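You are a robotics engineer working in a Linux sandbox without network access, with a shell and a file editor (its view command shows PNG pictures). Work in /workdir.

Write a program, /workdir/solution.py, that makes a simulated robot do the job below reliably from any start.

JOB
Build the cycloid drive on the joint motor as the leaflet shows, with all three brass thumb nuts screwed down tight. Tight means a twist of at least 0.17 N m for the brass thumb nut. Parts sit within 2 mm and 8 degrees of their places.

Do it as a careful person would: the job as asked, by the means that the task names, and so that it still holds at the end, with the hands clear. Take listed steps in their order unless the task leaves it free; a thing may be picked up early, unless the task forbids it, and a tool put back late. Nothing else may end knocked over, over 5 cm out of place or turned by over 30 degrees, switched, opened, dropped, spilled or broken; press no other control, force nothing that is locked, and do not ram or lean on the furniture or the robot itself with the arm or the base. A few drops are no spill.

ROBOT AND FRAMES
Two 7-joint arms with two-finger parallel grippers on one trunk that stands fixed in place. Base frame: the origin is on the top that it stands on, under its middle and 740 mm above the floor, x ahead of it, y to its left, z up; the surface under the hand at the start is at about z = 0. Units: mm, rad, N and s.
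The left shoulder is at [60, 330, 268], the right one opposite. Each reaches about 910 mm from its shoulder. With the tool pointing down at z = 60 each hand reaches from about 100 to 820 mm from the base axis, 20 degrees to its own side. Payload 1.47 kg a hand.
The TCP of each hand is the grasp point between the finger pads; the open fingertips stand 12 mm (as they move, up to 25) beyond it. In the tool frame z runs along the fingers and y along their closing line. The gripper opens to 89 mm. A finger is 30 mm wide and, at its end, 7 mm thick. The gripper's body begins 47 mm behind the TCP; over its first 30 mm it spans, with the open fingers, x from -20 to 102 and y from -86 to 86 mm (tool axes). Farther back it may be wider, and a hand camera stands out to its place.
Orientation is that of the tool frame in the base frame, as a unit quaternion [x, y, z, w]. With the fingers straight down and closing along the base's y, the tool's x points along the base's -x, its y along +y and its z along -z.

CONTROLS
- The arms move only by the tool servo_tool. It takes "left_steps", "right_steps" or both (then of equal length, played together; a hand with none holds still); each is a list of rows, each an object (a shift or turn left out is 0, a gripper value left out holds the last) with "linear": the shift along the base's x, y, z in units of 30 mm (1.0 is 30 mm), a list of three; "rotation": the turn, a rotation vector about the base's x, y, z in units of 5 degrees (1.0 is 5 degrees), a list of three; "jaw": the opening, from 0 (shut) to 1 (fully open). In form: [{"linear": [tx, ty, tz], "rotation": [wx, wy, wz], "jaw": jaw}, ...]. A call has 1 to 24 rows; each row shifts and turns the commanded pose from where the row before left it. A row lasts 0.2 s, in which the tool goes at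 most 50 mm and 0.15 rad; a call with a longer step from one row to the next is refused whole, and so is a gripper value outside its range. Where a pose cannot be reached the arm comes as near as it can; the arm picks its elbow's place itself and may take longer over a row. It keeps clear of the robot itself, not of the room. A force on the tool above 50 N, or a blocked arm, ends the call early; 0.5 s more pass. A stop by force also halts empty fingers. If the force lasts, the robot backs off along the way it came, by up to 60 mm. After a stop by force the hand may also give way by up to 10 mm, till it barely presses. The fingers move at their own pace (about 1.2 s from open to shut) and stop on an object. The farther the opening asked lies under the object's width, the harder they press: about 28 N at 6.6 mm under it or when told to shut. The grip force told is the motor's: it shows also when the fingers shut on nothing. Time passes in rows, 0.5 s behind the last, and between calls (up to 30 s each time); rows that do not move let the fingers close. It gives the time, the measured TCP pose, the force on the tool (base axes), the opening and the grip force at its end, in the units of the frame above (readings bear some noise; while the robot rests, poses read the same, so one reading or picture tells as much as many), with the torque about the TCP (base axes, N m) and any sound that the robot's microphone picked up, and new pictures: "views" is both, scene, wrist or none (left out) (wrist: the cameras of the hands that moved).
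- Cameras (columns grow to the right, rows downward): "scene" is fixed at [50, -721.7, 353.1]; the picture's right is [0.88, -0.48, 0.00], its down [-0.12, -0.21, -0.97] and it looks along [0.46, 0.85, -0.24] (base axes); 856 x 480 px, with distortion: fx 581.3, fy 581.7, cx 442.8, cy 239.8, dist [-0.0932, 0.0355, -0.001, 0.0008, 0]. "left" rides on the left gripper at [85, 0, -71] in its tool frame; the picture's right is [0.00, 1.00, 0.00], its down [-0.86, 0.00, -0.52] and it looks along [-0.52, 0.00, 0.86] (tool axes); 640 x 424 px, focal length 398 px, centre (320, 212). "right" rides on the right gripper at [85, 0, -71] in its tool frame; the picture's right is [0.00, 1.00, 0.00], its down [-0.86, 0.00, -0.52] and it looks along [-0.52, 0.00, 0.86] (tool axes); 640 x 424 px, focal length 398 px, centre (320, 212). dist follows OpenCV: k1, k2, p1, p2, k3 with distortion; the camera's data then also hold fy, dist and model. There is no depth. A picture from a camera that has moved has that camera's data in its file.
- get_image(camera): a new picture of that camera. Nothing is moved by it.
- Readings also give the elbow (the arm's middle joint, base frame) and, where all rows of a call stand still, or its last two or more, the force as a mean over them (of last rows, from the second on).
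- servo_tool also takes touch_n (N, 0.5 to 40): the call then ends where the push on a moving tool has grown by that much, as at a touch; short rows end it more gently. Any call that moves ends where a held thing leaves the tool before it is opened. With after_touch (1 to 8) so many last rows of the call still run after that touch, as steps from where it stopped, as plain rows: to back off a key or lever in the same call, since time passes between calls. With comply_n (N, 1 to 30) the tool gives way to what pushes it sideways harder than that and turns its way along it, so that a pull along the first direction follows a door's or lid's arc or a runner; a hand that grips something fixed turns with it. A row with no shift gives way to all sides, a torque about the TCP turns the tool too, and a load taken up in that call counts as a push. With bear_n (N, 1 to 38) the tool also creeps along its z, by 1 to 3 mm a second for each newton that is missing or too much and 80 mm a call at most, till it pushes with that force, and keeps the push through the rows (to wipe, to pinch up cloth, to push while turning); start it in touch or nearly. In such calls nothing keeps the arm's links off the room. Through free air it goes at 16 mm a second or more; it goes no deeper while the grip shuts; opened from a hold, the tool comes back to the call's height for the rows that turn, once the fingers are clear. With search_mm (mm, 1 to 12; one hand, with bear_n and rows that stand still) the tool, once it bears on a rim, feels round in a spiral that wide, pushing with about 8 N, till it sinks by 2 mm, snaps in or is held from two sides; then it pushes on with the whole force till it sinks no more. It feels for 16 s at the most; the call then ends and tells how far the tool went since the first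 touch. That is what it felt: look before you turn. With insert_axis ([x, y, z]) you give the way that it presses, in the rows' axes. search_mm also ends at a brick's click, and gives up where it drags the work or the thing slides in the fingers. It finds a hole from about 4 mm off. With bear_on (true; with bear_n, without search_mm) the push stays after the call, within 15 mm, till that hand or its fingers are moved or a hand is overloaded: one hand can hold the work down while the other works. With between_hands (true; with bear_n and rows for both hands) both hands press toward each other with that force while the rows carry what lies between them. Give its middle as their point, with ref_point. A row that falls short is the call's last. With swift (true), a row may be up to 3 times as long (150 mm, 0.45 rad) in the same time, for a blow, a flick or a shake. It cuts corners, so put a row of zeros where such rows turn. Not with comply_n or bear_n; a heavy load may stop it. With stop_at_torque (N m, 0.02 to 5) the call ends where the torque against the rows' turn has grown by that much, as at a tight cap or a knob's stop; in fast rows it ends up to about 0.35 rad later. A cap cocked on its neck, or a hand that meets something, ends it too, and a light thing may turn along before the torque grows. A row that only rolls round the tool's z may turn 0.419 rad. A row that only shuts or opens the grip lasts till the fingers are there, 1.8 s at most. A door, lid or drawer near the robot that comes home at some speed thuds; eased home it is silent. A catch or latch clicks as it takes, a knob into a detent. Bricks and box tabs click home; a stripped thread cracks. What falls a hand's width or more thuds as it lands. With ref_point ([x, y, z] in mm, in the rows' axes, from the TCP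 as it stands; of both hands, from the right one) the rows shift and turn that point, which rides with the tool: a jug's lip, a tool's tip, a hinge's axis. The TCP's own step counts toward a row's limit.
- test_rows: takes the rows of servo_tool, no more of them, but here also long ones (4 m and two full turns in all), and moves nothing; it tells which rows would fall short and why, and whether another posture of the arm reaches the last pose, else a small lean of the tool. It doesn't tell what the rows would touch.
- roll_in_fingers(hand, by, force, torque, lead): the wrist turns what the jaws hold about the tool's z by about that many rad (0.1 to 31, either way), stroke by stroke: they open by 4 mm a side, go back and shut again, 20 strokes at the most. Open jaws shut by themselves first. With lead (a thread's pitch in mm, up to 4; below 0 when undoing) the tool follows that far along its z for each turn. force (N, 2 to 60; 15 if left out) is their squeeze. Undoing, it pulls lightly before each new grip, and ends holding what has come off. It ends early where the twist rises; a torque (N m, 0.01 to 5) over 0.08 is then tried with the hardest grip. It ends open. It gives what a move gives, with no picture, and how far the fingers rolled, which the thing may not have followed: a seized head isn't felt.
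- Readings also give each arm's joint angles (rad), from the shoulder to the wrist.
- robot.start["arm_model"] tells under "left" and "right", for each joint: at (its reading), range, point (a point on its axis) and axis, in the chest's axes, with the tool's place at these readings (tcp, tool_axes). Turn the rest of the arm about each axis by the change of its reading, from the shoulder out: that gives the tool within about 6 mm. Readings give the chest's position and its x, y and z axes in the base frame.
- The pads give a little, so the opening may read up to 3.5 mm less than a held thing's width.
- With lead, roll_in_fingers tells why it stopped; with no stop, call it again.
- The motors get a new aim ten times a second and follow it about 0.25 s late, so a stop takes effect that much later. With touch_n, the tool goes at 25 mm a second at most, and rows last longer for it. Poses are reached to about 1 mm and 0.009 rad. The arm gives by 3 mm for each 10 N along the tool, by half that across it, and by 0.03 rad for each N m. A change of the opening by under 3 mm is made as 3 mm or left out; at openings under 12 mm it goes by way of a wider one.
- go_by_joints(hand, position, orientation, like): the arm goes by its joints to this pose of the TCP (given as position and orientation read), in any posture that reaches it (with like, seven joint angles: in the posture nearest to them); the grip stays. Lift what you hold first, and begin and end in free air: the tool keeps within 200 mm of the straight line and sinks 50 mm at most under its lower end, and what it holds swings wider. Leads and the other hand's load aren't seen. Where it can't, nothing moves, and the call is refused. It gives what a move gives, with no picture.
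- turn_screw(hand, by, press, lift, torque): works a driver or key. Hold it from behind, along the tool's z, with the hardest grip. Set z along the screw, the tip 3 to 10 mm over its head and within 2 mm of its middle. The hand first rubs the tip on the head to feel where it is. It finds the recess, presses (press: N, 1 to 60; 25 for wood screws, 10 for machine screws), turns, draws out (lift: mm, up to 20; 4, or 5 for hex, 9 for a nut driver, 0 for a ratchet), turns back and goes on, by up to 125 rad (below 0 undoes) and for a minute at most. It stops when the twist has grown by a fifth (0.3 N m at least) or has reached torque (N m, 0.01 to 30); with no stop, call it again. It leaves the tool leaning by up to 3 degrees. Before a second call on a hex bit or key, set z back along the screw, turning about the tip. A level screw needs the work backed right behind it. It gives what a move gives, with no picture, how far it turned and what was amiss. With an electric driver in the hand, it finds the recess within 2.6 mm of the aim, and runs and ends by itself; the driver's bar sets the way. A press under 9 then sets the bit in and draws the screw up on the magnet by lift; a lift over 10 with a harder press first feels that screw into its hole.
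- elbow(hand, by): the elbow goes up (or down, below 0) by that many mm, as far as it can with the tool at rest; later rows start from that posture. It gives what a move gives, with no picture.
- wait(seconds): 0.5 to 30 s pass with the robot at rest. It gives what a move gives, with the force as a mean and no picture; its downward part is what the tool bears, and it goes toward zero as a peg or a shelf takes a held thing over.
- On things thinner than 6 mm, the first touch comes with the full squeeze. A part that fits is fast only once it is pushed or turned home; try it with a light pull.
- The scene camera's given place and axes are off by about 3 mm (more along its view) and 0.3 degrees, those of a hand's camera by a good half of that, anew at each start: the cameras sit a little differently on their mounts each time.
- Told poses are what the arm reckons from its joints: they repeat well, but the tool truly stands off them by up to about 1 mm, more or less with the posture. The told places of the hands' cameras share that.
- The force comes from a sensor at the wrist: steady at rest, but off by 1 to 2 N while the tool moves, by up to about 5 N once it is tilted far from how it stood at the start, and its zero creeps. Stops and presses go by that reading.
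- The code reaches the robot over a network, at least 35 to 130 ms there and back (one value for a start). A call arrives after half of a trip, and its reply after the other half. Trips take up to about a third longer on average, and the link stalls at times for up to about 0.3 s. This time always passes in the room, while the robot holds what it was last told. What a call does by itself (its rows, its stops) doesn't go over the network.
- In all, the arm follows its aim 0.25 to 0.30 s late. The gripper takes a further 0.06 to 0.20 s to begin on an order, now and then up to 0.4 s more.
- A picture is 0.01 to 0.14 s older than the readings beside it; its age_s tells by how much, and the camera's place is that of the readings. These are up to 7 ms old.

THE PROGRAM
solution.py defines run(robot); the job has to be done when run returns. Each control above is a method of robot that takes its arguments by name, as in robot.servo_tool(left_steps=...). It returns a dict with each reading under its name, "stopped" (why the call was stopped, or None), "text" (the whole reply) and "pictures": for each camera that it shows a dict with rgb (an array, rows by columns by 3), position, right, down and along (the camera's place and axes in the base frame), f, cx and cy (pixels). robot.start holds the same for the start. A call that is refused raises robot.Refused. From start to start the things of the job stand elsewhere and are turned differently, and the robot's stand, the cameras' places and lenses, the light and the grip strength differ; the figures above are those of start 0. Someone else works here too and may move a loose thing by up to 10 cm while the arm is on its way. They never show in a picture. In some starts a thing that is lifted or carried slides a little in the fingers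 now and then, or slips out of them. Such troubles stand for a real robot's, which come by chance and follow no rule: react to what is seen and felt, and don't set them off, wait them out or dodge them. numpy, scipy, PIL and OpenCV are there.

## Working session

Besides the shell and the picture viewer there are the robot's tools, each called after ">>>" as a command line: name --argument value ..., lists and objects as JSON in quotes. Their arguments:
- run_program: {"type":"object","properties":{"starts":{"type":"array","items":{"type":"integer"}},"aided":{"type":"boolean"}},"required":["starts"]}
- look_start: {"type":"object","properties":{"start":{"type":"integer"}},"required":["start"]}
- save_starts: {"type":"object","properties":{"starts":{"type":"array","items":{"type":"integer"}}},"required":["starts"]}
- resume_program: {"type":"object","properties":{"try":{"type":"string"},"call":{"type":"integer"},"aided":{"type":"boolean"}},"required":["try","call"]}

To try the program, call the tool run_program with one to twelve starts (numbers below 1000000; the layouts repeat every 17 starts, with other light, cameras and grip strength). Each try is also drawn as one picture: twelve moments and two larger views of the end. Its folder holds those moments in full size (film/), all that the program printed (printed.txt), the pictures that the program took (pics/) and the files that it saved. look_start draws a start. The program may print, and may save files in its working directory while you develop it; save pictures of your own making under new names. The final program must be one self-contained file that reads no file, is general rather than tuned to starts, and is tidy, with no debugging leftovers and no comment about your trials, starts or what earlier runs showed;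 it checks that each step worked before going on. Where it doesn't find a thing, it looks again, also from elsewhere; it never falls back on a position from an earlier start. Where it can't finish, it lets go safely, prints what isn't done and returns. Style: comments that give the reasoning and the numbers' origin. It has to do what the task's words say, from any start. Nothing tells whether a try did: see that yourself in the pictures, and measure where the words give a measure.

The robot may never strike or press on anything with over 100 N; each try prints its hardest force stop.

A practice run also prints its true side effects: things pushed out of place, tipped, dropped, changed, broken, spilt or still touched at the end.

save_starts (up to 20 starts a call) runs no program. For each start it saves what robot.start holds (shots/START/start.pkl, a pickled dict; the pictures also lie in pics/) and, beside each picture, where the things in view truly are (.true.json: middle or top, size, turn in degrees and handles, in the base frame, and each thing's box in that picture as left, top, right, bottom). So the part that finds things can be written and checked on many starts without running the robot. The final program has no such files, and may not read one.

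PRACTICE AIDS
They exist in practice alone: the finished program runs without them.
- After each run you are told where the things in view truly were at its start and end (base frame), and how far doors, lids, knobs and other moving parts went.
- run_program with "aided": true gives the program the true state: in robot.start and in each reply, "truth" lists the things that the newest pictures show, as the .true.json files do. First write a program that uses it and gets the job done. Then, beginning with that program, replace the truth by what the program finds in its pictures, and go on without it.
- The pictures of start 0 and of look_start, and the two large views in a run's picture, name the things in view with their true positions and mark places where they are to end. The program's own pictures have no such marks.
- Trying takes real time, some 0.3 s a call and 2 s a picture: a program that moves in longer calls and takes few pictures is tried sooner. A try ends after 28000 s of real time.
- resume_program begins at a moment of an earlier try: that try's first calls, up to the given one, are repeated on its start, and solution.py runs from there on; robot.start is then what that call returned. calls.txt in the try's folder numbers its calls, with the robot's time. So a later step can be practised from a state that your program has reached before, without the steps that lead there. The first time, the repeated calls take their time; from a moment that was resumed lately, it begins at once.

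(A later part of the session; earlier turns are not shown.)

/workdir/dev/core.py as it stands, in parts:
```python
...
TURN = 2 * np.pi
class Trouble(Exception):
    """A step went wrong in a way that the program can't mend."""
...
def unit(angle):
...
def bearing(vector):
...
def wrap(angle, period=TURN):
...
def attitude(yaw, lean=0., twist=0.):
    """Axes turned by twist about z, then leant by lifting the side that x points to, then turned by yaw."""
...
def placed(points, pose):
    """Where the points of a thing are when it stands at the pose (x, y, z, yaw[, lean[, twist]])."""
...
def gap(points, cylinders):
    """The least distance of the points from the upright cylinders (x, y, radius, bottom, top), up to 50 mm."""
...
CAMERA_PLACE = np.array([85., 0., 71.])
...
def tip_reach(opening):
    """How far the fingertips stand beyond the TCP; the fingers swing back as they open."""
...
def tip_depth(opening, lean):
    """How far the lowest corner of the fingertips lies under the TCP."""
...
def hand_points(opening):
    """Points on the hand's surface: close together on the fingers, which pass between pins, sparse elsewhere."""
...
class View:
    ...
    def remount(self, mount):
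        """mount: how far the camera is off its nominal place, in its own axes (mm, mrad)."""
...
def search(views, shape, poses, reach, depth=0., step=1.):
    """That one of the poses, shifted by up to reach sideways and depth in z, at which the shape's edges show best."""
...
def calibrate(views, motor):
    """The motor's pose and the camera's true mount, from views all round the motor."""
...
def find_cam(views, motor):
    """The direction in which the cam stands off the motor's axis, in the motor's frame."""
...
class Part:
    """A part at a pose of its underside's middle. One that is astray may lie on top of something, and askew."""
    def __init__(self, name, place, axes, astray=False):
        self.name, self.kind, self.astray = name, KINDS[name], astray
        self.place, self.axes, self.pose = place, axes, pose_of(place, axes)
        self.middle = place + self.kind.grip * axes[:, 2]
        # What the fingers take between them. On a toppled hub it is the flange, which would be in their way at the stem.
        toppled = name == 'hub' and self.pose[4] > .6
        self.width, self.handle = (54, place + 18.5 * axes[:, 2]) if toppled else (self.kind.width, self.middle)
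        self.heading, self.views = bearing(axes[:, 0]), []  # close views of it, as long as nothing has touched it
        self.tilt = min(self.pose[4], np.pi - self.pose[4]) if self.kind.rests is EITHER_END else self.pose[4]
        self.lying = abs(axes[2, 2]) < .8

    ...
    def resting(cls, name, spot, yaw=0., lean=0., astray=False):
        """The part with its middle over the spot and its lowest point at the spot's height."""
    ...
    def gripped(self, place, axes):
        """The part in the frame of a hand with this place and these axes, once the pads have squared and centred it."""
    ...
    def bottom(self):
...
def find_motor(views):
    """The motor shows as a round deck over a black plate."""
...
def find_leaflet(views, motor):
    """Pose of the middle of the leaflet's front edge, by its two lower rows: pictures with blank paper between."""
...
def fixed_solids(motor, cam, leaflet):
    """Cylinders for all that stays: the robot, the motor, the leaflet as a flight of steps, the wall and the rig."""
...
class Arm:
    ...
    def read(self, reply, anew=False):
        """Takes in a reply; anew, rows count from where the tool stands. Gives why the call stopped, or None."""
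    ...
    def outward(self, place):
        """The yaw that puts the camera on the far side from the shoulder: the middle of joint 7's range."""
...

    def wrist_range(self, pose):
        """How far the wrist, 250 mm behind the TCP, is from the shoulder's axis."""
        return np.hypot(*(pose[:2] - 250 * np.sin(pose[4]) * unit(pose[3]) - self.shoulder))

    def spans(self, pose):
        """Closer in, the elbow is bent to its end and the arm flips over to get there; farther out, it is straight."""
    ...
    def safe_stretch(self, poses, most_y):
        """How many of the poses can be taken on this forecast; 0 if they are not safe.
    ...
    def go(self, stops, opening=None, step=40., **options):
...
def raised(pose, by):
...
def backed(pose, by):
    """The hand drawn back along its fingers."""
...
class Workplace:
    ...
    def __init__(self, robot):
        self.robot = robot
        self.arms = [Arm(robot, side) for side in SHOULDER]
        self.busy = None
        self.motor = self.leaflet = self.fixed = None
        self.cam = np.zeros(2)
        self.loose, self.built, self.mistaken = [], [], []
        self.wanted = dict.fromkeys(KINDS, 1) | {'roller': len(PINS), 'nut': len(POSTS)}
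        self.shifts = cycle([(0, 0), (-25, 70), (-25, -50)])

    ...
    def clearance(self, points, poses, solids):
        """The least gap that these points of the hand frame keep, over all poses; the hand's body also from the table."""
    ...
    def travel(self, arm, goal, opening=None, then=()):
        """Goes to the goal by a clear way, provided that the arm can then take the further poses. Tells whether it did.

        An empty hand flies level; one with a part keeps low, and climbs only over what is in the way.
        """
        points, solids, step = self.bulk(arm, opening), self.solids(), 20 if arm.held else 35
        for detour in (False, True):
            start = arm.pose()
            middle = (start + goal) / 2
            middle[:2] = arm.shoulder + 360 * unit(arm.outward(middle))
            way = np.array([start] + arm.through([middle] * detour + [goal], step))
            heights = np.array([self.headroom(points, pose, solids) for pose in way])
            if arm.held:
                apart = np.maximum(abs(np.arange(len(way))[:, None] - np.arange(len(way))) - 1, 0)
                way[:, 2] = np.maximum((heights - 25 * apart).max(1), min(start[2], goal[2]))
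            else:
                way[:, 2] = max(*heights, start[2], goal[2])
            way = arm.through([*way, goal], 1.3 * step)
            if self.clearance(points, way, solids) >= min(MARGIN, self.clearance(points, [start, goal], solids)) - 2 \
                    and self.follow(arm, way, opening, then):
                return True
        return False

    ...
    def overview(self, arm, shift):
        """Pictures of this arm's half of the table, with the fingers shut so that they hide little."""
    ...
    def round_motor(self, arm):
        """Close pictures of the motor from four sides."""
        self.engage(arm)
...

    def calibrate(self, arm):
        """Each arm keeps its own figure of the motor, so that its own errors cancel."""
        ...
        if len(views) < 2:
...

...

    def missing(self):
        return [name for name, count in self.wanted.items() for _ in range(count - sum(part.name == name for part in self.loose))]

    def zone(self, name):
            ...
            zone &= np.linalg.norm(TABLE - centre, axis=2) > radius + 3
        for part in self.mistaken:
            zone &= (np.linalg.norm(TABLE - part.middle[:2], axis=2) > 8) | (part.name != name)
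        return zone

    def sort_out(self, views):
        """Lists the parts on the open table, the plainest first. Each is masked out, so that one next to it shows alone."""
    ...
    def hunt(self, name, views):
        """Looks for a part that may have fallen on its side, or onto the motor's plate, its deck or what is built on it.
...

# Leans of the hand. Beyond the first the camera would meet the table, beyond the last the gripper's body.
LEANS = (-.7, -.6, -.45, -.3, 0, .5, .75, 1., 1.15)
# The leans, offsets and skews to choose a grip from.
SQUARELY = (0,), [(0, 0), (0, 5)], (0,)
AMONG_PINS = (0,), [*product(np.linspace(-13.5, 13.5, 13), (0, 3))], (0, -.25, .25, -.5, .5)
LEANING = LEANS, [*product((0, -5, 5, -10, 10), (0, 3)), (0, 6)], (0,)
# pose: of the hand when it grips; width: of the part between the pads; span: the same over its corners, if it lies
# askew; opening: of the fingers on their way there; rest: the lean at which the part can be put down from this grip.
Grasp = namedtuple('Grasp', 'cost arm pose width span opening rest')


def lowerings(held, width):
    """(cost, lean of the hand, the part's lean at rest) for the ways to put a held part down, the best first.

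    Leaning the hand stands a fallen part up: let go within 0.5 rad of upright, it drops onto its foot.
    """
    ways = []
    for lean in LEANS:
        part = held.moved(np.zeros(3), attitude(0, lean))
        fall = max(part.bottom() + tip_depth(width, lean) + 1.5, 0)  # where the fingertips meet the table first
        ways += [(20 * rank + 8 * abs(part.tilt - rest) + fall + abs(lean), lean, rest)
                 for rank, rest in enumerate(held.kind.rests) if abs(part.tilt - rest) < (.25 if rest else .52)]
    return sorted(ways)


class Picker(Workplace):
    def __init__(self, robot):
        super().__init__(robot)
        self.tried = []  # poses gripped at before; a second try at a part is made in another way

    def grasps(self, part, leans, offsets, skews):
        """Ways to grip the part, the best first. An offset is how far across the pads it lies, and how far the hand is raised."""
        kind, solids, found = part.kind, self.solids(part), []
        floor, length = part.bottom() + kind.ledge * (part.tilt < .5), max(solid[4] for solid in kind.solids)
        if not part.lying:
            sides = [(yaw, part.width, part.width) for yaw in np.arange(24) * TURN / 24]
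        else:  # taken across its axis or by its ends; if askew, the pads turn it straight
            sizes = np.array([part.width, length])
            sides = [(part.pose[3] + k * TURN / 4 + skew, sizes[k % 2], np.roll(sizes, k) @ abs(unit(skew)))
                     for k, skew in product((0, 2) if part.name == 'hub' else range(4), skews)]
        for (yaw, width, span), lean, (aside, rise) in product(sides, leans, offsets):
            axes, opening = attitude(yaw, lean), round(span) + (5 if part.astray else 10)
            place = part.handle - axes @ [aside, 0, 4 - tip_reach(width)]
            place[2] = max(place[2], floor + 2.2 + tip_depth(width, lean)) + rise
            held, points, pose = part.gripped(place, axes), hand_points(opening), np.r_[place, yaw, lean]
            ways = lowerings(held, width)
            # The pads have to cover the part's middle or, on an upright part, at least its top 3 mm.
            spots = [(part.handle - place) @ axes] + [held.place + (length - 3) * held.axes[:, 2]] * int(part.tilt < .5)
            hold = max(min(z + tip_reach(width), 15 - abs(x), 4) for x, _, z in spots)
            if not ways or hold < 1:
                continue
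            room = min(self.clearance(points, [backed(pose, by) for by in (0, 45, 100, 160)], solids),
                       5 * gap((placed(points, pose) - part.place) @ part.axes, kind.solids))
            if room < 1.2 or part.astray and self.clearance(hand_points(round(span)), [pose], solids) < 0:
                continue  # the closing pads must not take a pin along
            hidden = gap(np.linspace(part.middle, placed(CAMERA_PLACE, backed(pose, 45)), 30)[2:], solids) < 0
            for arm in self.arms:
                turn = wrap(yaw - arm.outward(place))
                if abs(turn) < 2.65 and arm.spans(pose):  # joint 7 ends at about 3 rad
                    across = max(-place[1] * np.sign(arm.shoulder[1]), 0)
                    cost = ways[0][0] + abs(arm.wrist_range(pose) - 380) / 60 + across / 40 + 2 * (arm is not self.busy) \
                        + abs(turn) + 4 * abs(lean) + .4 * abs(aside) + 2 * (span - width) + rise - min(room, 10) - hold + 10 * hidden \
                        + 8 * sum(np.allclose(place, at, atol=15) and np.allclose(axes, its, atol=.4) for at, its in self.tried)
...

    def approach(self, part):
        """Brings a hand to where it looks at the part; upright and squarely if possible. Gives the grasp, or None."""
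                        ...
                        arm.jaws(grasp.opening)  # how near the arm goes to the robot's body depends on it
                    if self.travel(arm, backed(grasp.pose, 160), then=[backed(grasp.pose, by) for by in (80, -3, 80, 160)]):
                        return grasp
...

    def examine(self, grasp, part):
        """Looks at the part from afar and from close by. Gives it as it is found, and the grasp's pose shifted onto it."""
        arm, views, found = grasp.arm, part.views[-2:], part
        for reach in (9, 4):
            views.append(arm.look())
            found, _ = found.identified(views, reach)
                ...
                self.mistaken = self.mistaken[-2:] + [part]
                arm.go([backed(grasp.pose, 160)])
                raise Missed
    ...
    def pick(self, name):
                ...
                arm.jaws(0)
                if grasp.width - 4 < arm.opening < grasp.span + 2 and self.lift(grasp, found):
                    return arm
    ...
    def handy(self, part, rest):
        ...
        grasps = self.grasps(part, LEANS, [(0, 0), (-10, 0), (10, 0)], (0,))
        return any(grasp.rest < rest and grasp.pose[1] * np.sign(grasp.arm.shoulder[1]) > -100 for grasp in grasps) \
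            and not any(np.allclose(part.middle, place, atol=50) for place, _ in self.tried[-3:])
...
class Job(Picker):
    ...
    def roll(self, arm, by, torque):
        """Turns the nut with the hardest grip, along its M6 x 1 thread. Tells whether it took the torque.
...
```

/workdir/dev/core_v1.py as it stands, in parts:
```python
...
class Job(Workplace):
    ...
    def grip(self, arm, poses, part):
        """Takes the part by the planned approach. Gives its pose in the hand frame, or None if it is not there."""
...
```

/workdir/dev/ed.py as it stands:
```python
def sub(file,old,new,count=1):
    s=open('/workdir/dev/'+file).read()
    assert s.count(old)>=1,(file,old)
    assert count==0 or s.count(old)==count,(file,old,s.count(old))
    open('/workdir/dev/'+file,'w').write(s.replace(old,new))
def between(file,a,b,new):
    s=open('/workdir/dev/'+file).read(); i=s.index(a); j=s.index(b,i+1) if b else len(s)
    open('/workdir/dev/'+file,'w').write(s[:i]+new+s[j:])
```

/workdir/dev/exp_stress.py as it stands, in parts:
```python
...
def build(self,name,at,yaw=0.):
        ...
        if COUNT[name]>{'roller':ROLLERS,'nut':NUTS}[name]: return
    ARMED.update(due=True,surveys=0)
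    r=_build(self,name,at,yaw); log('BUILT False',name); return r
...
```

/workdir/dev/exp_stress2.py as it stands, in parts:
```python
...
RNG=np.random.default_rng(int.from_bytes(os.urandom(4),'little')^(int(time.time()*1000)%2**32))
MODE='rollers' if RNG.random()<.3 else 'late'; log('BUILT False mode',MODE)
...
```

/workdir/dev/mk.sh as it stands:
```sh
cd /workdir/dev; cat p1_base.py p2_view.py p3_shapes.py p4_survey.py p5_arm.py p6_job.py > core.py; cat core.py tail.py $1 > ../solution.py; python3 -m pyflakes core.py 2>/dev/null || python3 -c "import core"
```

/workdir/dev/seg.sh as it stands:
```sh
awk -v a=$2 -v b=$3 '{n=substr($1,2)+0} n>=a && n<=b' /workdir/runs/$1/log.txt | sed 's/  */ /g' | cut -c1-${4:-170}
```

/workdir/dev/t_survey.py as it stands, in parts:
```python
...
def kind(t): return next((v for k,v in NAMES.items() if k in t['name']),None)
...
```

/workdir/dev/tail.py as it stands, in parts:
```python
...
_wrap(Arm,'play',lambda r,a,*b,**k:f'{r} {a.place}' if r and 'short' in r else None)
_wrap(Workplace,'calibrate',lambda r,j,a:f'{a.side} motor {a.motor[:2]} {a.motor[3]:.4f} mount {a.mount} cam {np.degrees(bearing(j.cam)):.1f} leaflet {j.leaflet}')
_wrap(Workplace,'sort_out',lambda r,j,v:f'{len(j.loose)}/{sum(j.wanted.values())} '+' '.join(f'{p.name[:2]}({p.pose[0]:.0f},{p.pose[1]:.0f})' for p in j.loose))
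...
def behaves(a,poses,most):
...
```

>>> resume_program --try "041_start79" --call 355 --aided true

```text
start 79: the program ran to its end; ended at 506 s after 5 calls; force stops 0; side effects: none; picture: runs/043_start79/film.png
truly, at the start (base frame, mm): bronze roller middle [364.0, 208.0, 7.0], turned -11.0 degrees; bronze roller middle [210.0, 3.0, 7.0], turned -70.0 degrees; bronze roller middle [453.0, 74.0, 7.0], turned 84.0 degrees; bronze roller middle [388.0, -136.0, 7.0], turned -157.0 degrees; bronze roller middle [433.0, 153.0, 7.0], turned 140.0 degrees; bronze roller middle [272.0, 277.0, 7.0], turned -14.0 degrees; bronze roller middle [405.0, 203.0, 7.0], turned 24.0 degrees; small bearing middle [146.0, 20.0, 7.0], turned 179.0 degrees; large bearing middle [167.0, -57.0, 5.0], turned 150.0 degrees; lobed disc middle [295.0, -185.0, 9.0], turned 78.0 degrees; output hub middle [157.0, -246.0, 25.0], turned 108.0 degrees; three-armed cover middle [545.0, -267.0, 9.0], turned 19.0 degrees; brass thumb nut middle [351.0, 130.0, 7.0], turned -42.0 degrees; brass thumb nut middle [404.0, 303.0, 7.0], turned -98.0 degrees; brass thumb nut middle [427.0, 256.0, 7.0], turned -38.0 degrees; cycloid drive leaflet middle [630.0, 74.0, 133.0], turned -92.0 degrees
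truly, at the end (base frame, mm): bronze roller middle [295.0, -20.0, 53.0], turned -78.0 degrees; bronze roller middle [363.0, 8.0, 53.0], turned -47.0 degrees; bronze roller middle [335.0, 20.0, 53.0], turned -47.0 degrees; bronze roller middle [364.0, -48.0, 53.0], turned 2.0 degrees; bronze roller middle [375.0, -20.0, 53.0], turned 173.0 degrees; bronze roller middle [307.0, 8.0, 53.0], turned 65.0 degrees; bronze roller middle [335.0, -60.0, 53.0], turned -21.0 degrees; bronze roller middle [307.0, -48.0, 53.0], turned -36.0 degrees; small bearing middle [146.0, 20.0, 7.0], turned 179.0 degrees; large bearing middle [167.0, -57.0, 5.0], turned 150.0 degrees; lobed disc middle [295.0, -185.0, 9.0], turned 78.0 degrees; output hub middle [157.0, -246.0, 25.0], turned 108.0 degrees; three-armed cover middle [545.0, -267.0, 9.0], turned 19.0 degrees; brass thumb nut middle [351.0, 130.0, 7.0], turned -42.0 degrees; brass thumb nut middle [404.0, 303.0, 7.0], turned -98.0 degrees; brass thumb nut middle [427.0, 256.0, 7.0], turned -38.0 degrees
```

```bash
cd /workdir/dev; cat ../runs/043_start79/log.txt | sed 's/  */ /g' | cut -c1-200; sh seg.sh 041_start77 290 470 150 | grep -v "located\|identified" | awk '/   test|travel no/{t++; next} t{print "   ... x" t; t=0} {print}' | head -50
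```

```text
[0 0] stretch 5 24 [ 54.9 202. 537. ]
[2 503] travel no left [400. 340. 360. 0. 0.]
[4 506] go_by_joints left {} [400.0, 340.8, 359.5] [0.1, -0.3, 0.4] 18.8 []
[4 506] [400. 340.8 359.5 0. 0. ] [ 10.9 189.1 526. ] (256.9, 2, [363.9, -48.9, 360.5])
[290 320] test right right hand would fall short: row 12, 13, 14, 15, 16, 17, 18, 19 (row 12: the arm would meet the other arm; sho
[291 320] test right right hand would fall short: row 10, 11, 12, 13, 14, 15, 16, 17 (row 10: the arm would meet the other arm; sho
   ... x1
[292 320] test right right hand would fall short: row 15, 16, 17, 18, 19, 20, 21, 22 (row 15: the arm would meet the other arm; sho
[293 320] test right right hand would fall short: row 15, 16, 17, 18, 19, 20, 21, 22 (row 15: the arm would meet the other arm; sho
   ... x1
[294 320] test right right hand would fall short: row 12, 13, 14, 15, 16, 17, 18, 19 (row 12: the arm would meet the other arm; sho
[295 320] test right right hand would fall short: row 10, 11, 12, 13, 14, 15, 16, 17 (row 10: the arm would meet the other arm; sho
   ... x1
[296 320] test right right hand would fall short: row 16, 17, 18, 19, 20, 21, 22, 23 (row 16: the arm would meet the other arm; sho
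[297 320] test right right hand would fall short: row 16, 17, 18, 19, 20, 21, 22, 23 (row 16: the arm would meet the other arm; sho
   ... x1
[298 320] test right right hand would fall short: row 12, 13, 14, 15, 16, 17, 18, 19 (row 12: the arm would meet the other arm; sho
[299 320] test right right hand would fall short: row 10, 11, 12, 13, 14, 15, 16, 17 (row 10: the arm would meet the other arm; sho
   ... x1
[300 320] test right right hand would fall short: row 12, 13, 14, 15, 16, 17, 18, 19 (row 12: the arm would meet the other arm; sho
[301 320] test right right hand would fall short: row 10, 11, 12, 13, 14, 15, 16, 17 (row 10: the arm would meet the other arm; sho
   ... x1
[302 320] test right right hand would fall short: row 12, 13, 14, 15, 16, 17, 18, 19 (row 12: the arm would meet the other arm; sho
[303 320] test right right hand would fall short: row 10, 11, 12, 13, 14, 15, 16, 17 (row 10: the arm would meet the other arm; sho
   ... x1
[304 320] test right right hand would fall short: row 12, 13, 14, 15, 16, 17, 18, 19 (row 12: the arm would meet the other arm; sho
[305 320] test right right hand would fall short: row 10, 11, 12, 13, 14, 15, 16, 17 (row 10: the arm would meet the other arm; sho
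   ... x1
[306 320] test right right hand would fall short: row 12, 13, 14, 15, 16, 17, 18, 19 (row 12: the arm would meet the other arm; sho
[307 320] test right right hand would fall short: row 10, 11, 12, 13, 14, 15, 16, 17 (row 10: the arm would meet the other arm; sho
   ... x1
[308 320] test right right hand would fall short: row 14, 15, 16, 17, 18, 19, 20, 21 (row 14: the arm would meet the other arm; sho
[309 320] test right right hand would fall short: row 14, 15, 16, 17, 18, 19, 20, 21 (row 14: the arm would meet the other arm; sho
   ... x1
[310 320] test right right hand would fall short: row 12, 13, 14, 15, 16, 17, 18, 19 (row 12: the arm would meet the other arm; sho
[311 320] test right right hand would fall short: row 10, 11, 12, 13, 14, 15, 16, 17 (row 10: the arm would meet the other arm; sho
   ... x1
[312 320] test right right hand would fall short: row 15, 16, 17, 18, 19, 20, 21, 22 (row 15: the arm would meet the other arm; sho
[313 320] test right right hand would fall short: row 15, 16, 17, 18, 19, 20, 21, 22 (row 15: the arm would meet the other arm; sho
   ... x1
[314 320] test right right hand would fall short: row 12, 13, 14, 15, 16, 17, 18, 19 (row 12: the arm would meet the other arm; sho
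[315 320] test right right hand would fall short: row 10, 11, 12, 13, 14, 15, 16, 17 (row 10: the arm would meet the other arm; sho
   ... x1
[316 320] test right right hand would fall short: row 12, 13, 14, 15, 16, 17, 18, 19 (row 12: the arm would meet the other arm; sho
[317 320] test right right hand would fall short: row 10, 11, 12, 13, 14, 15, 16, 17 (row 10: the arm would meet the other arm; sho
   ... x1
[318 320] test right right hand would fall short: row 12, 13, 14, 15, 16, 17, 18, 19 (row 12: the arm would meet the other arm; sho
[319 320] test right right hand would fall short: row 10, 11, 12, 13, 14, 15, 16, 17 (row 10: the arm would meet the other arm; sho
   ... x1
[320 320] test right right hand would fall short: row 16, 17, 18, 19, 20, 21, 22, 23 (row 16: the arm would meet the other arm; sho
[321 320] test right right hand would fall short: row 16, 17, 18, 19, 20, 21, 22, 23 (row 16: the arm would meet the other arm; sho
   ... x1
[322 320] test right right hand would fall short: row 12, 13, 14, 15, 16, 17, 18, 19 (row 12: the arm would meet the other arm; sho
[323 320] test right right hand would fall short: row 10, 11, 12, 13, 14, 15, 16, 17 (row 10: the arm would meet the other arm; sho
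```

```bash
cd /workdir/runs; for d in 03[1-9]* 041*; do grep -q DROPPED $d/log.txt && continue; awk -v d=$d '/ pick [a-z]/{p=$4" "$5} /(play|lift|jaws|look|insert|put_on|go) RAISED Missed/{print d, p, $1,$3, last} /left the tool/{last=$0; sub(/.*\} /,"",last); last=substr(last,1,26)} / pick /{last=""}' $d/log.txt; done; ls -d 03[1-9]* 041* | wc -l; cat ../dev/exp_stress2.py
```

```text
031_start28 nut [ [591 play [428.4, 256.3, 45.1] [0.1,
031_start29 hub [-10.45 [575 play [319.3, -356.3, 82.9] [-0.
038_start49 nut [ [578 play [340.1, 179.2, 104.9] [-0.
038_start50 disc [ [494 play [509.5, -74.7, 102.5] [0.2
041_start71 hub [ [403 play [304.6, -205.1, 101.6] [-0
39
# practice only: lets parts go on the way, to exercise the recovery
import os
RNG=np.random.default_rng(int.from_bytes(os.urandom(4),'little')^(int(time.time()*1000)%2**32))
MODE='rollers' if RNG.random()<.3 else 'late'; log('BUILT False mode',MODE)
_carry=Job.carry; _play=Arm.play; ARMED={'on':False,'due':False,'surveys':0}
def carry(self,arm,seat):
    ARMED['on']=ARMED['due']; ARMED['due']=False; ARMED['job']=self
    try: return _carry(self,arm,seat)
    finally: ARMED['on']=False
def play(self,frames,opening=None,**o):
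    if not(ARMED['on'] and self.held): return _play(self,frames,opening,**o)
    ARMED['on']=False; held=self.held; name=held.name; pts=Job.bulk(self); self.held=None; job=ARMED['job']
    d=np.cumsum(np.linalg.norm(np.diff([self.place]+[f[0] for f in frames],axis=0),axis=1)); k=min(int(np.searchsorted(d,RNG.uniform(*((.5,1) if MODE=='rollers' else (.05,.7)))*min(280,d[-1]))),len(frames)-1)
    if k>1: _play(self,frames[:k-1])
    lean=0
    if name=='hub' or name=='nut' and RNG.random()<.7:
        p=self.pose(); goal=p+[0,0,25,0,.85 if name=='hub' else RNG.uniform(.8,1.15)]
        if job.clearance(pts,[goal,(p+goal)/2],job.solids())>5 and self.behaves(self.through([goal],20),STATE['most']): self.go([goal]); lean=1
    _play(self,[self.aim] if lean else frames[max(k-1,0):k+1],opening=self.span+14); log('DROPPED',name,self.place,lean); self.aim=self.place,self.axes
    if lean: self.go([p+[0,0,60,0,0]])
    raise Missed
Job.carry=carry; Arm.play=play
_survey=Job.survey
def survey(self):
    ARMED['surveys']+=1
    if ARMED['surveys']>3: raise Trouble('GAVE UP')
    _survey(self)
Job.survey=survey
_build=Job.build; SKIP=set()
def build(self,name,at,yaw=0.):
    if MODE=='rollers' and name!='roller' or STATE['t']>1500: raise Trouble('end of test')
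    if MODE=='late' and name=='roller' or name in SKIP: return
    ARMED.update(due=name in('roller','hub','nut'),surveys=0)
    try: r=_build(self,name,at,yaw); log('BUILT False',name); return r
    except Trouble as e:
        log('FAILED False',name,e); self.wanted[name]-=1; self.clear_hands(); self.loose=[p for p in self.loose if p.name!=name or name in('nut','roller')]
        if name=='hub': SKIP.add('large bearing')
        elif name not in('nut','roller'): raise
Job.build=build
def screw_down(self,arm):
    arm.held=None; arm.read(self.robot.roll_in_fingers(hand=arm.side,by=6,force=15,torque=.25,lead=1),anew=True); return True
Job.screw_down=screw_down
_sits=Job.sits
def sits(self,arm,seat):
    if seat.name=='nut': seat=Part('nut',np.r_[seat.place[:2],81.5],seat.axes)
    return _sits(self,arm,seat)
Job.sits=sitsgrep: 032_start28/log.txt: No such file or directory
awk: fatal: cannot open file `032_start28/log.txt' for reading: No such file or directory
grep: 033_start28/log.txt: No such file or directory
awk: fatal: cannot open file `033_start28/log.txt' for reading: No such file or directory
```

```bash
cd /workdir/dev; cp core.py old/core_041b.py; cat > e.py <<'EOF'
from ed import *
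f='p6_job.py'
between(f,"    def calibrate(self, arm):","    def missing(",'''    def calibrate(self, arm, earlier):
        """Fits the motor and the camera's mount, also for the earlier views. Tells whether it is the motor that it saw.

        Each arm keeps its own figure of the motor, so that its own errors cancel.
        """
        views = self.round_motor(arm)
        if len(views) < 2:
            return False
        # The square plate looks the same each quarter turn; only the three posts tell the quarters apart.
        quarters = [[self.motor + [0, 0, 0, k * TURN / 4 + turn] for turn in np.linspace(-.15, .15, 7)] for k in range(4)]
        guesses = [search(views[:1], motor_shape, poses, 10, step=2) for poses in quarters]
        motor, mount, share = max((calibrate(views, pose) for pose in guesses), key=lambda result: result[2])
        if share < .4:
            return False
        for view in views + earlier:
            view.remount(mount)
        self.cam += unit(find_cam(views, motor))
        self.motor, arm.motor, arm.mount = motor, motor, mount
        self.fixed = fixed_solids(motor, bearing(self.cam), self.leaflet)
        return True

    def find_fixed(self, views, by_arm):
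        """Finds the motor and the leaflet, and calibrates both hands. If that fails, the motor stays unknown."""
        place, quality = find_motor(views)
        if quality > .3:
            self.motor = np.r_[place, 0, 0]
            self.leaflet = find_leaflet(views, self.motor)
            self.fixed = fixed_solids(self.motor, 0, self.leaflet)
            if not all(self.calibrate(arm, by_arm[arm]) for arm in self.arms):
                self.motor = None

    def survey(self):
        """Finds all loose parts anew. If any is missing, it adds views from other places and from round the motor."""
        by_arm = {arm: [] for arm in self.arms}
        for shift in islice(self.shifts, 2):
            for arm in self.arms:
                by_arm[arm] += self.overview(arm, shift)
            views = list(chain(*by_arm.values()))
            if self.motor is None:
                self.find_fixed(views, by_arm)
            if self.motor is not None:
                self.sort_out(views)
                if not self.missing():
                    return
        if self.motor is None:
            raise Trouble('the motor was not found')
        views += self.round_motor(self.arms[int(self.motor[1] < 0)])
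        for name in self.missing():
            self.hunt(name, views)

''')
sub(f,"        self.cam = np.zeros(2)\n        self.loose, self.built, self.mistaken = [], [], []\n",
"""        self.cam = np.zeros(2)  # points where the cam stands off the motor's axis: the sum of both hands' findings
        self.loose, self.built = [], []
        self.mistaken = []  # the last parts that weren't where they seemed to be; those spots are passed over
""")
sub(f,"self.shifts = cycle([(0, 0), (-25, 70), (-25, -50)])","self.shifts = cycle([(0, 0), (-25, 70), (-25, -50)])  # each survey looks from other places than the last")
sub(f,"        self.busy = None\n        self.motor = self.leaflet","        self.busy = None  # the arm that is not parked\n        self.motor = self.leaflet")
sub(f,'''        An empty hand flies level; one with a part keeps low, and climbs only over what is in the way.
''','''        An empty hand flies level; one with a part keeps low, and climbs, 25 mm a step, only over what is in the way.
        The detour leads out to 360 mm from the shoulder, where the hand passes the robot's trunk and columns.
''')
sub(f,'''"""Close pictures of the motor from four sides."""''','''"""Close pictures of the motor from four sides, spread over the range of joint 7."""''')
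sub(f,'''        for part in self.mistaken:
            zone &=''','''        for part in self.mistaken:
            zone &=''')

between(f,"# Leans of the hand.","def lowerings(",'''# Leans of the hand. Beyond the first the camera would meet the table, beyond the last the gripper's body.
LEANS = (-.7, -.6, -.45, -.3, 0, .5, .75, 1., 1.15)
# The leans, offsets and skews to choose a grip from. An offset is how far the part lies off the middle of the 30 mm
# wide pads, and how far the hand is raised.
SQUARELY = (0,), [(0, 0), (0, 5)], (0,)
AMONG_PINS = (0,), [*product(np.linspace(-13.5, 13.5, 13), (0, 3))], (0, -.25, .25, -.5, .5)
LEANING = LEANS, [*product((0, -5, 5, -10, 10), (0, 3)), (0, 6)], (0,)
# How far back along its fingers the hand looks at a part: over all that stands about, and with the tips just over it.
FAR, CLOSE = 160, 45
# pose: of the hand when it grips; width: of the part between the pads; span: the same over its corners, if it lies
# askew; opening: of the fingers on their way there; rest: the lean at which the part can be put down from this grip.
Grasp = namedtuple('Grasp', 'cost arm pose width span opening rest')


def sides(part, skews):
    """(yaw of the hand, width, span) for the sides from which the pads can take the part."""
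    if not part.lying:
        return [(yaw, part.width, part.width) for yaw in np.arange(24) * TURN / 24]
    sizes = np.array([part.width, part.length])  # across its axis, and by its ends
    return [(part.pose[3] + k * TURN / 4 + skew, sizes[k % 2], np.roll(sizes, k) @ abs(unit(skew)))
            for k, skew in product((0, 2) if part.name == 'hub' else range(4), skews)]


def coverage(part, pose, width):
    """How far, up to 4 mm, the pads reach beyond the part's middle or, if it is upright, beyond 3 mm under its top."""
    spots = [part.handle] + [part.place + (part.length - 3) * part.axes[:, 2]] * int(part.tilt < .5)
    return max(min(z + tip_reach(width), 15 - abs(x), 4) for x, _, z in (spots - pose[:3]) @ attitude(*pose[3:]))


''')
between(f,"    def grasps(self","    def approach(",'''    def grasps(self, part, leans, offsets, skews):
        """Ways to grip the part, the best first.

        The costs only rank them. A point is 1 mm less room or hold, or 1 rad more turn of the wrist.
        """
        solids, floor, found = self.solids(part), part.bottom() + part.kind.ledge * (part.tilt < .5), []
        for (yaw, width, span), lean, (aside, rise) in product(sides(part, skews), leans, offsets):
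            # The tips reach 4 mm beyond the part's middle, but stay twice the arm's error above what it lies on.
            axes, opening = attitude(yaw, lean), round(span) + (5 if part.astray else 10)
            place = part.handle - axes @ [aside, 0, 4 - tip_reach(width)]
            place[2] = max(place[2], floor + 2.2 + tip_depth(width, lean)) + rise
            points, pose = hand_points(opening), np.r_[place, yaw, lean]
            ways, hold = lowerings(part.gripped(place, axes), width), coverage(part, pose, width)
            if not ways or hold < 1:
                continue
            room = min(self.clearance(points, [backed(pose, by) for by in (0, CLOSE, 100, FAR)], solids),
                       5 * gap((placed(points, pose) - part.place) @ part.axes, part.kind.solids))
            if room < 1.2 or part.astray and self.clearance(hand_points(round(span)), [pose], solids) < 0:
                continue  # the closing pads must not take a pin along
            hidden = gap(np.linspace(part.middle, placed(CAMERA_PLACE, backed(pose, CLOSE)), 30)[2:], solids) < 0
            repeats = sum(np.allclose(place, at, atol=15) and np.allclose(axes, its, atol=.4) for at, its in self.tried)
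            cost = ways[0][0] - min(room, 10) - hold + 4 * abs(lean) + .4 * abs(aside) + rise + 2 * (span - width) \\
                + 10 * hidden + 8 * repeats
            for arm in self.arms:
                turn = wrap(yaw - arm.outward(place))
                if abs(turn) < 2.65 and arm.spans(pose):  # joint 7 ends at about 3 rad
                    strain = abs(turn) + abs(arm.wrist_range(pose) - 380) / 60 + arm.across(place) / 40
                    found.append(Grasp(cost + strain + 2 * (arm is not self.busy), arm,
                                       np.r_[place, arm.outward(place) + turn, lean], width, span, opening, ways[0][2]))
        return sorted(found, key=lambda grasp: grasp.cost)

''')
sub(f,"backed(grasp.pose, 160), then=[backed(grasp.pose, by) for by in (80, -3, 80, 160)]","backed(grasp.pose, FAR), then=[backed(grasp.pose, by) for by in (80, -3, 80, FAR)]")
sub(f,"arm.go([backed(grasp.pose, 160)])","arm.go([backed(grasp.pose, FAR)])")
sub(f,"backed(pose, 45)","backed(pose, CLOSE)",3)
sub(f,'''        """Looks at the part from afar and from close by. Gives it as it is found, and the grasp's pose shifted onto it."""''',
'''        """Looks at the part from afar and from close by.

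        Gives it as it is found, and the grasp's pose shifted onto it; None for that if the grasp no longer suits it.
        """''')
sub(f,"any(grasp.rest < rest and grasp.pose[1] * np.sign(grasp.arm.shoulder[1]) > -100 for grasp in grasps)","any(grasp.rest < rest and grasp.arm.across(grasp.pose) < 100 for grasp in grasps)")
sub(f,"                if grasp.width - 4 < arm.opening","                # The pads give by up to 3.5 mm. A part that lies askew is turned straight or held by its corners.\n                if grasp.width - 4 < arm.opening")
f='p5_arm.py'
sub(f,"    def wrist_range(self",'''    def across(self, place):
        """How far the place lies on the other arm's side."""
        return max(-place[1] * np.sign(self.shoulder[1]), 0)

    def wrist_range(self''')
f='p3_shapes.py'
sub(f,"        self.middle = place + self.kind.grip * axes[:, 2]\n","        self.middle, self.length = place + self.kind.grip * axes[:, 2], max(solid[4] for solid in self.kind.solids)\n")
sub('tail.py',"lambda r,j,a:f'{a.side} motor","lambda r,j,a,v:f'{a.side} motor")
EOF
python3 e.py && sh mk.sh && cat > t_same.py <<'EOF'
import sys,pickle,numpy as np,importlib.util
def load(p):
    s=importlib.util.spec_from_file_location('m',p); m=importlib.util.module_from_spec(s); s.loader.exec_module(m); return m
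S=pickle.load(open('/workdir/shots/0/start.pkl','rb'))
class R: start=S
out=[]
for m in (load('old/core_041b.py'),load('core.py')):
    j=m.Job(R); j.motor=np.array([335,30,0,0.]); j.fixed=m.fixed_solids(j.motor,0,np.array([590,0,0,0.])); o=[]
    for name,spot,yaw,lean,astray,ch in [('roller',(200,250,0),0,0,0,'LEANING'),('nut',(400,250,0),1,np.pi/2,0,'LEANING'),('hub',(400,-200,0),2,2.05,0,'LEANING'),('disc',(90,-198,0),0,0,0,'LEANING'),('cover',(450,-200,0),1,0,0,'SQUARELY'),('roller',(350,45,46),1,np.pi/2,1,'AMONG_PINS'),('nut',(400,250,0),0,np.pi,0,'LEANING'),('large bearing',(400,250,0),0,np.pi,0,'SQUARELY')]:
        p=m.Part.resting(name,np.array(spot,float),yaw,lean,bool(astray)); j.loose=[p]; g=j.grasps(p,*getattr(m,ch)); o.append((name,len(g),round(sum(x.cost for x in g),2)))
    out.append(o)
for a,b in zip(*out): print(a,b)
EOF
python3 t_same.py
```

```text
('roller', 919, np.float64(3073.71)) ('roller', 919, np.float64(3073.71))
('nut', 229, np.float64(4253.8)) ('nut', 229, np.float64(4253.8))
('hub', 166, np.float64(2710.24)) ('hub', 166, np.float64(2710.24))
('disc', 224, np.float64(1107.14)) ('disc', 224, np.float64(1107.14))
('cover', 80, np.float64(-149.2)) ('cover', 80, np.float64(-149.2))
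('roller', 0, 0) ('roller', 0, 0)
('nut', 403, np.float64(14861.68)) ('nut', 403, np.float64(14861.68))
('large bearing', 42, np.float64(-151.66)) ('large bearing', 42, np.float64(-151.66))
```

```bash
cd /workdir/dev; python3 - <<'EOF'
s=open('exp_stress2.py').read()
s=s.replace("MODE='rollers' if RNG.random()<.3 else 'late'","MODE='late'")
s=s.replace("RNG.uniform(*((.5,1) if MODE=='rollers' else (.05,.7)))*min(280,d[-1])","RNG.uniform(.05,.7 if name=='hub' else 1)*min(400,d[-1])")
s=s.replace("if name=='hub' or name=='nut' and RNG.random()<.7:","if name=='hub' and RNG.random()<.7:").replace("self.behaves(","self.safe_stretch(")
s=s.replace("if MODE=='rollers' and name!='roller' or STATE['t']>1500","if name=='nut' or STATE['t']>1500")
s=s.replace("due=name in('roller','hub','nut')","due=True")
s=s.replace("elif name not in('nut','roller'): raise","elif name=='disc': raise")
s=s[:s.index('def screw_down')]
open('exp_stress3.py','w').write(s)
EOF
sh mk.sh exp_stress3.py; tail -12 exp_stress3.py
```

```text
Job.survey=survey
_build=Job.build; SKIP=set()
def build(self,name,at,yaw=0.):
    if name=='nut' or STATE['t']>1500: raise Trouble('end of test')
    if MODE=='late' and name=='roller' or name in SKIP: return
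    ARMED.update(due=True,surveys=0)
    try: r=_build(self,name,at,yaw); log('BUILT False',name); return r
    except Trouble as e:
        log('FAILED False',name,e); self.wanted[name]-=1; self.clear_hands(); self.loose=[p for p in self.loose if p.name!=name or name in('nut','roller')]
        if name=='hub': SKIP.add('large bearing')
        elif name=='disc': raise
Job.build=build
```

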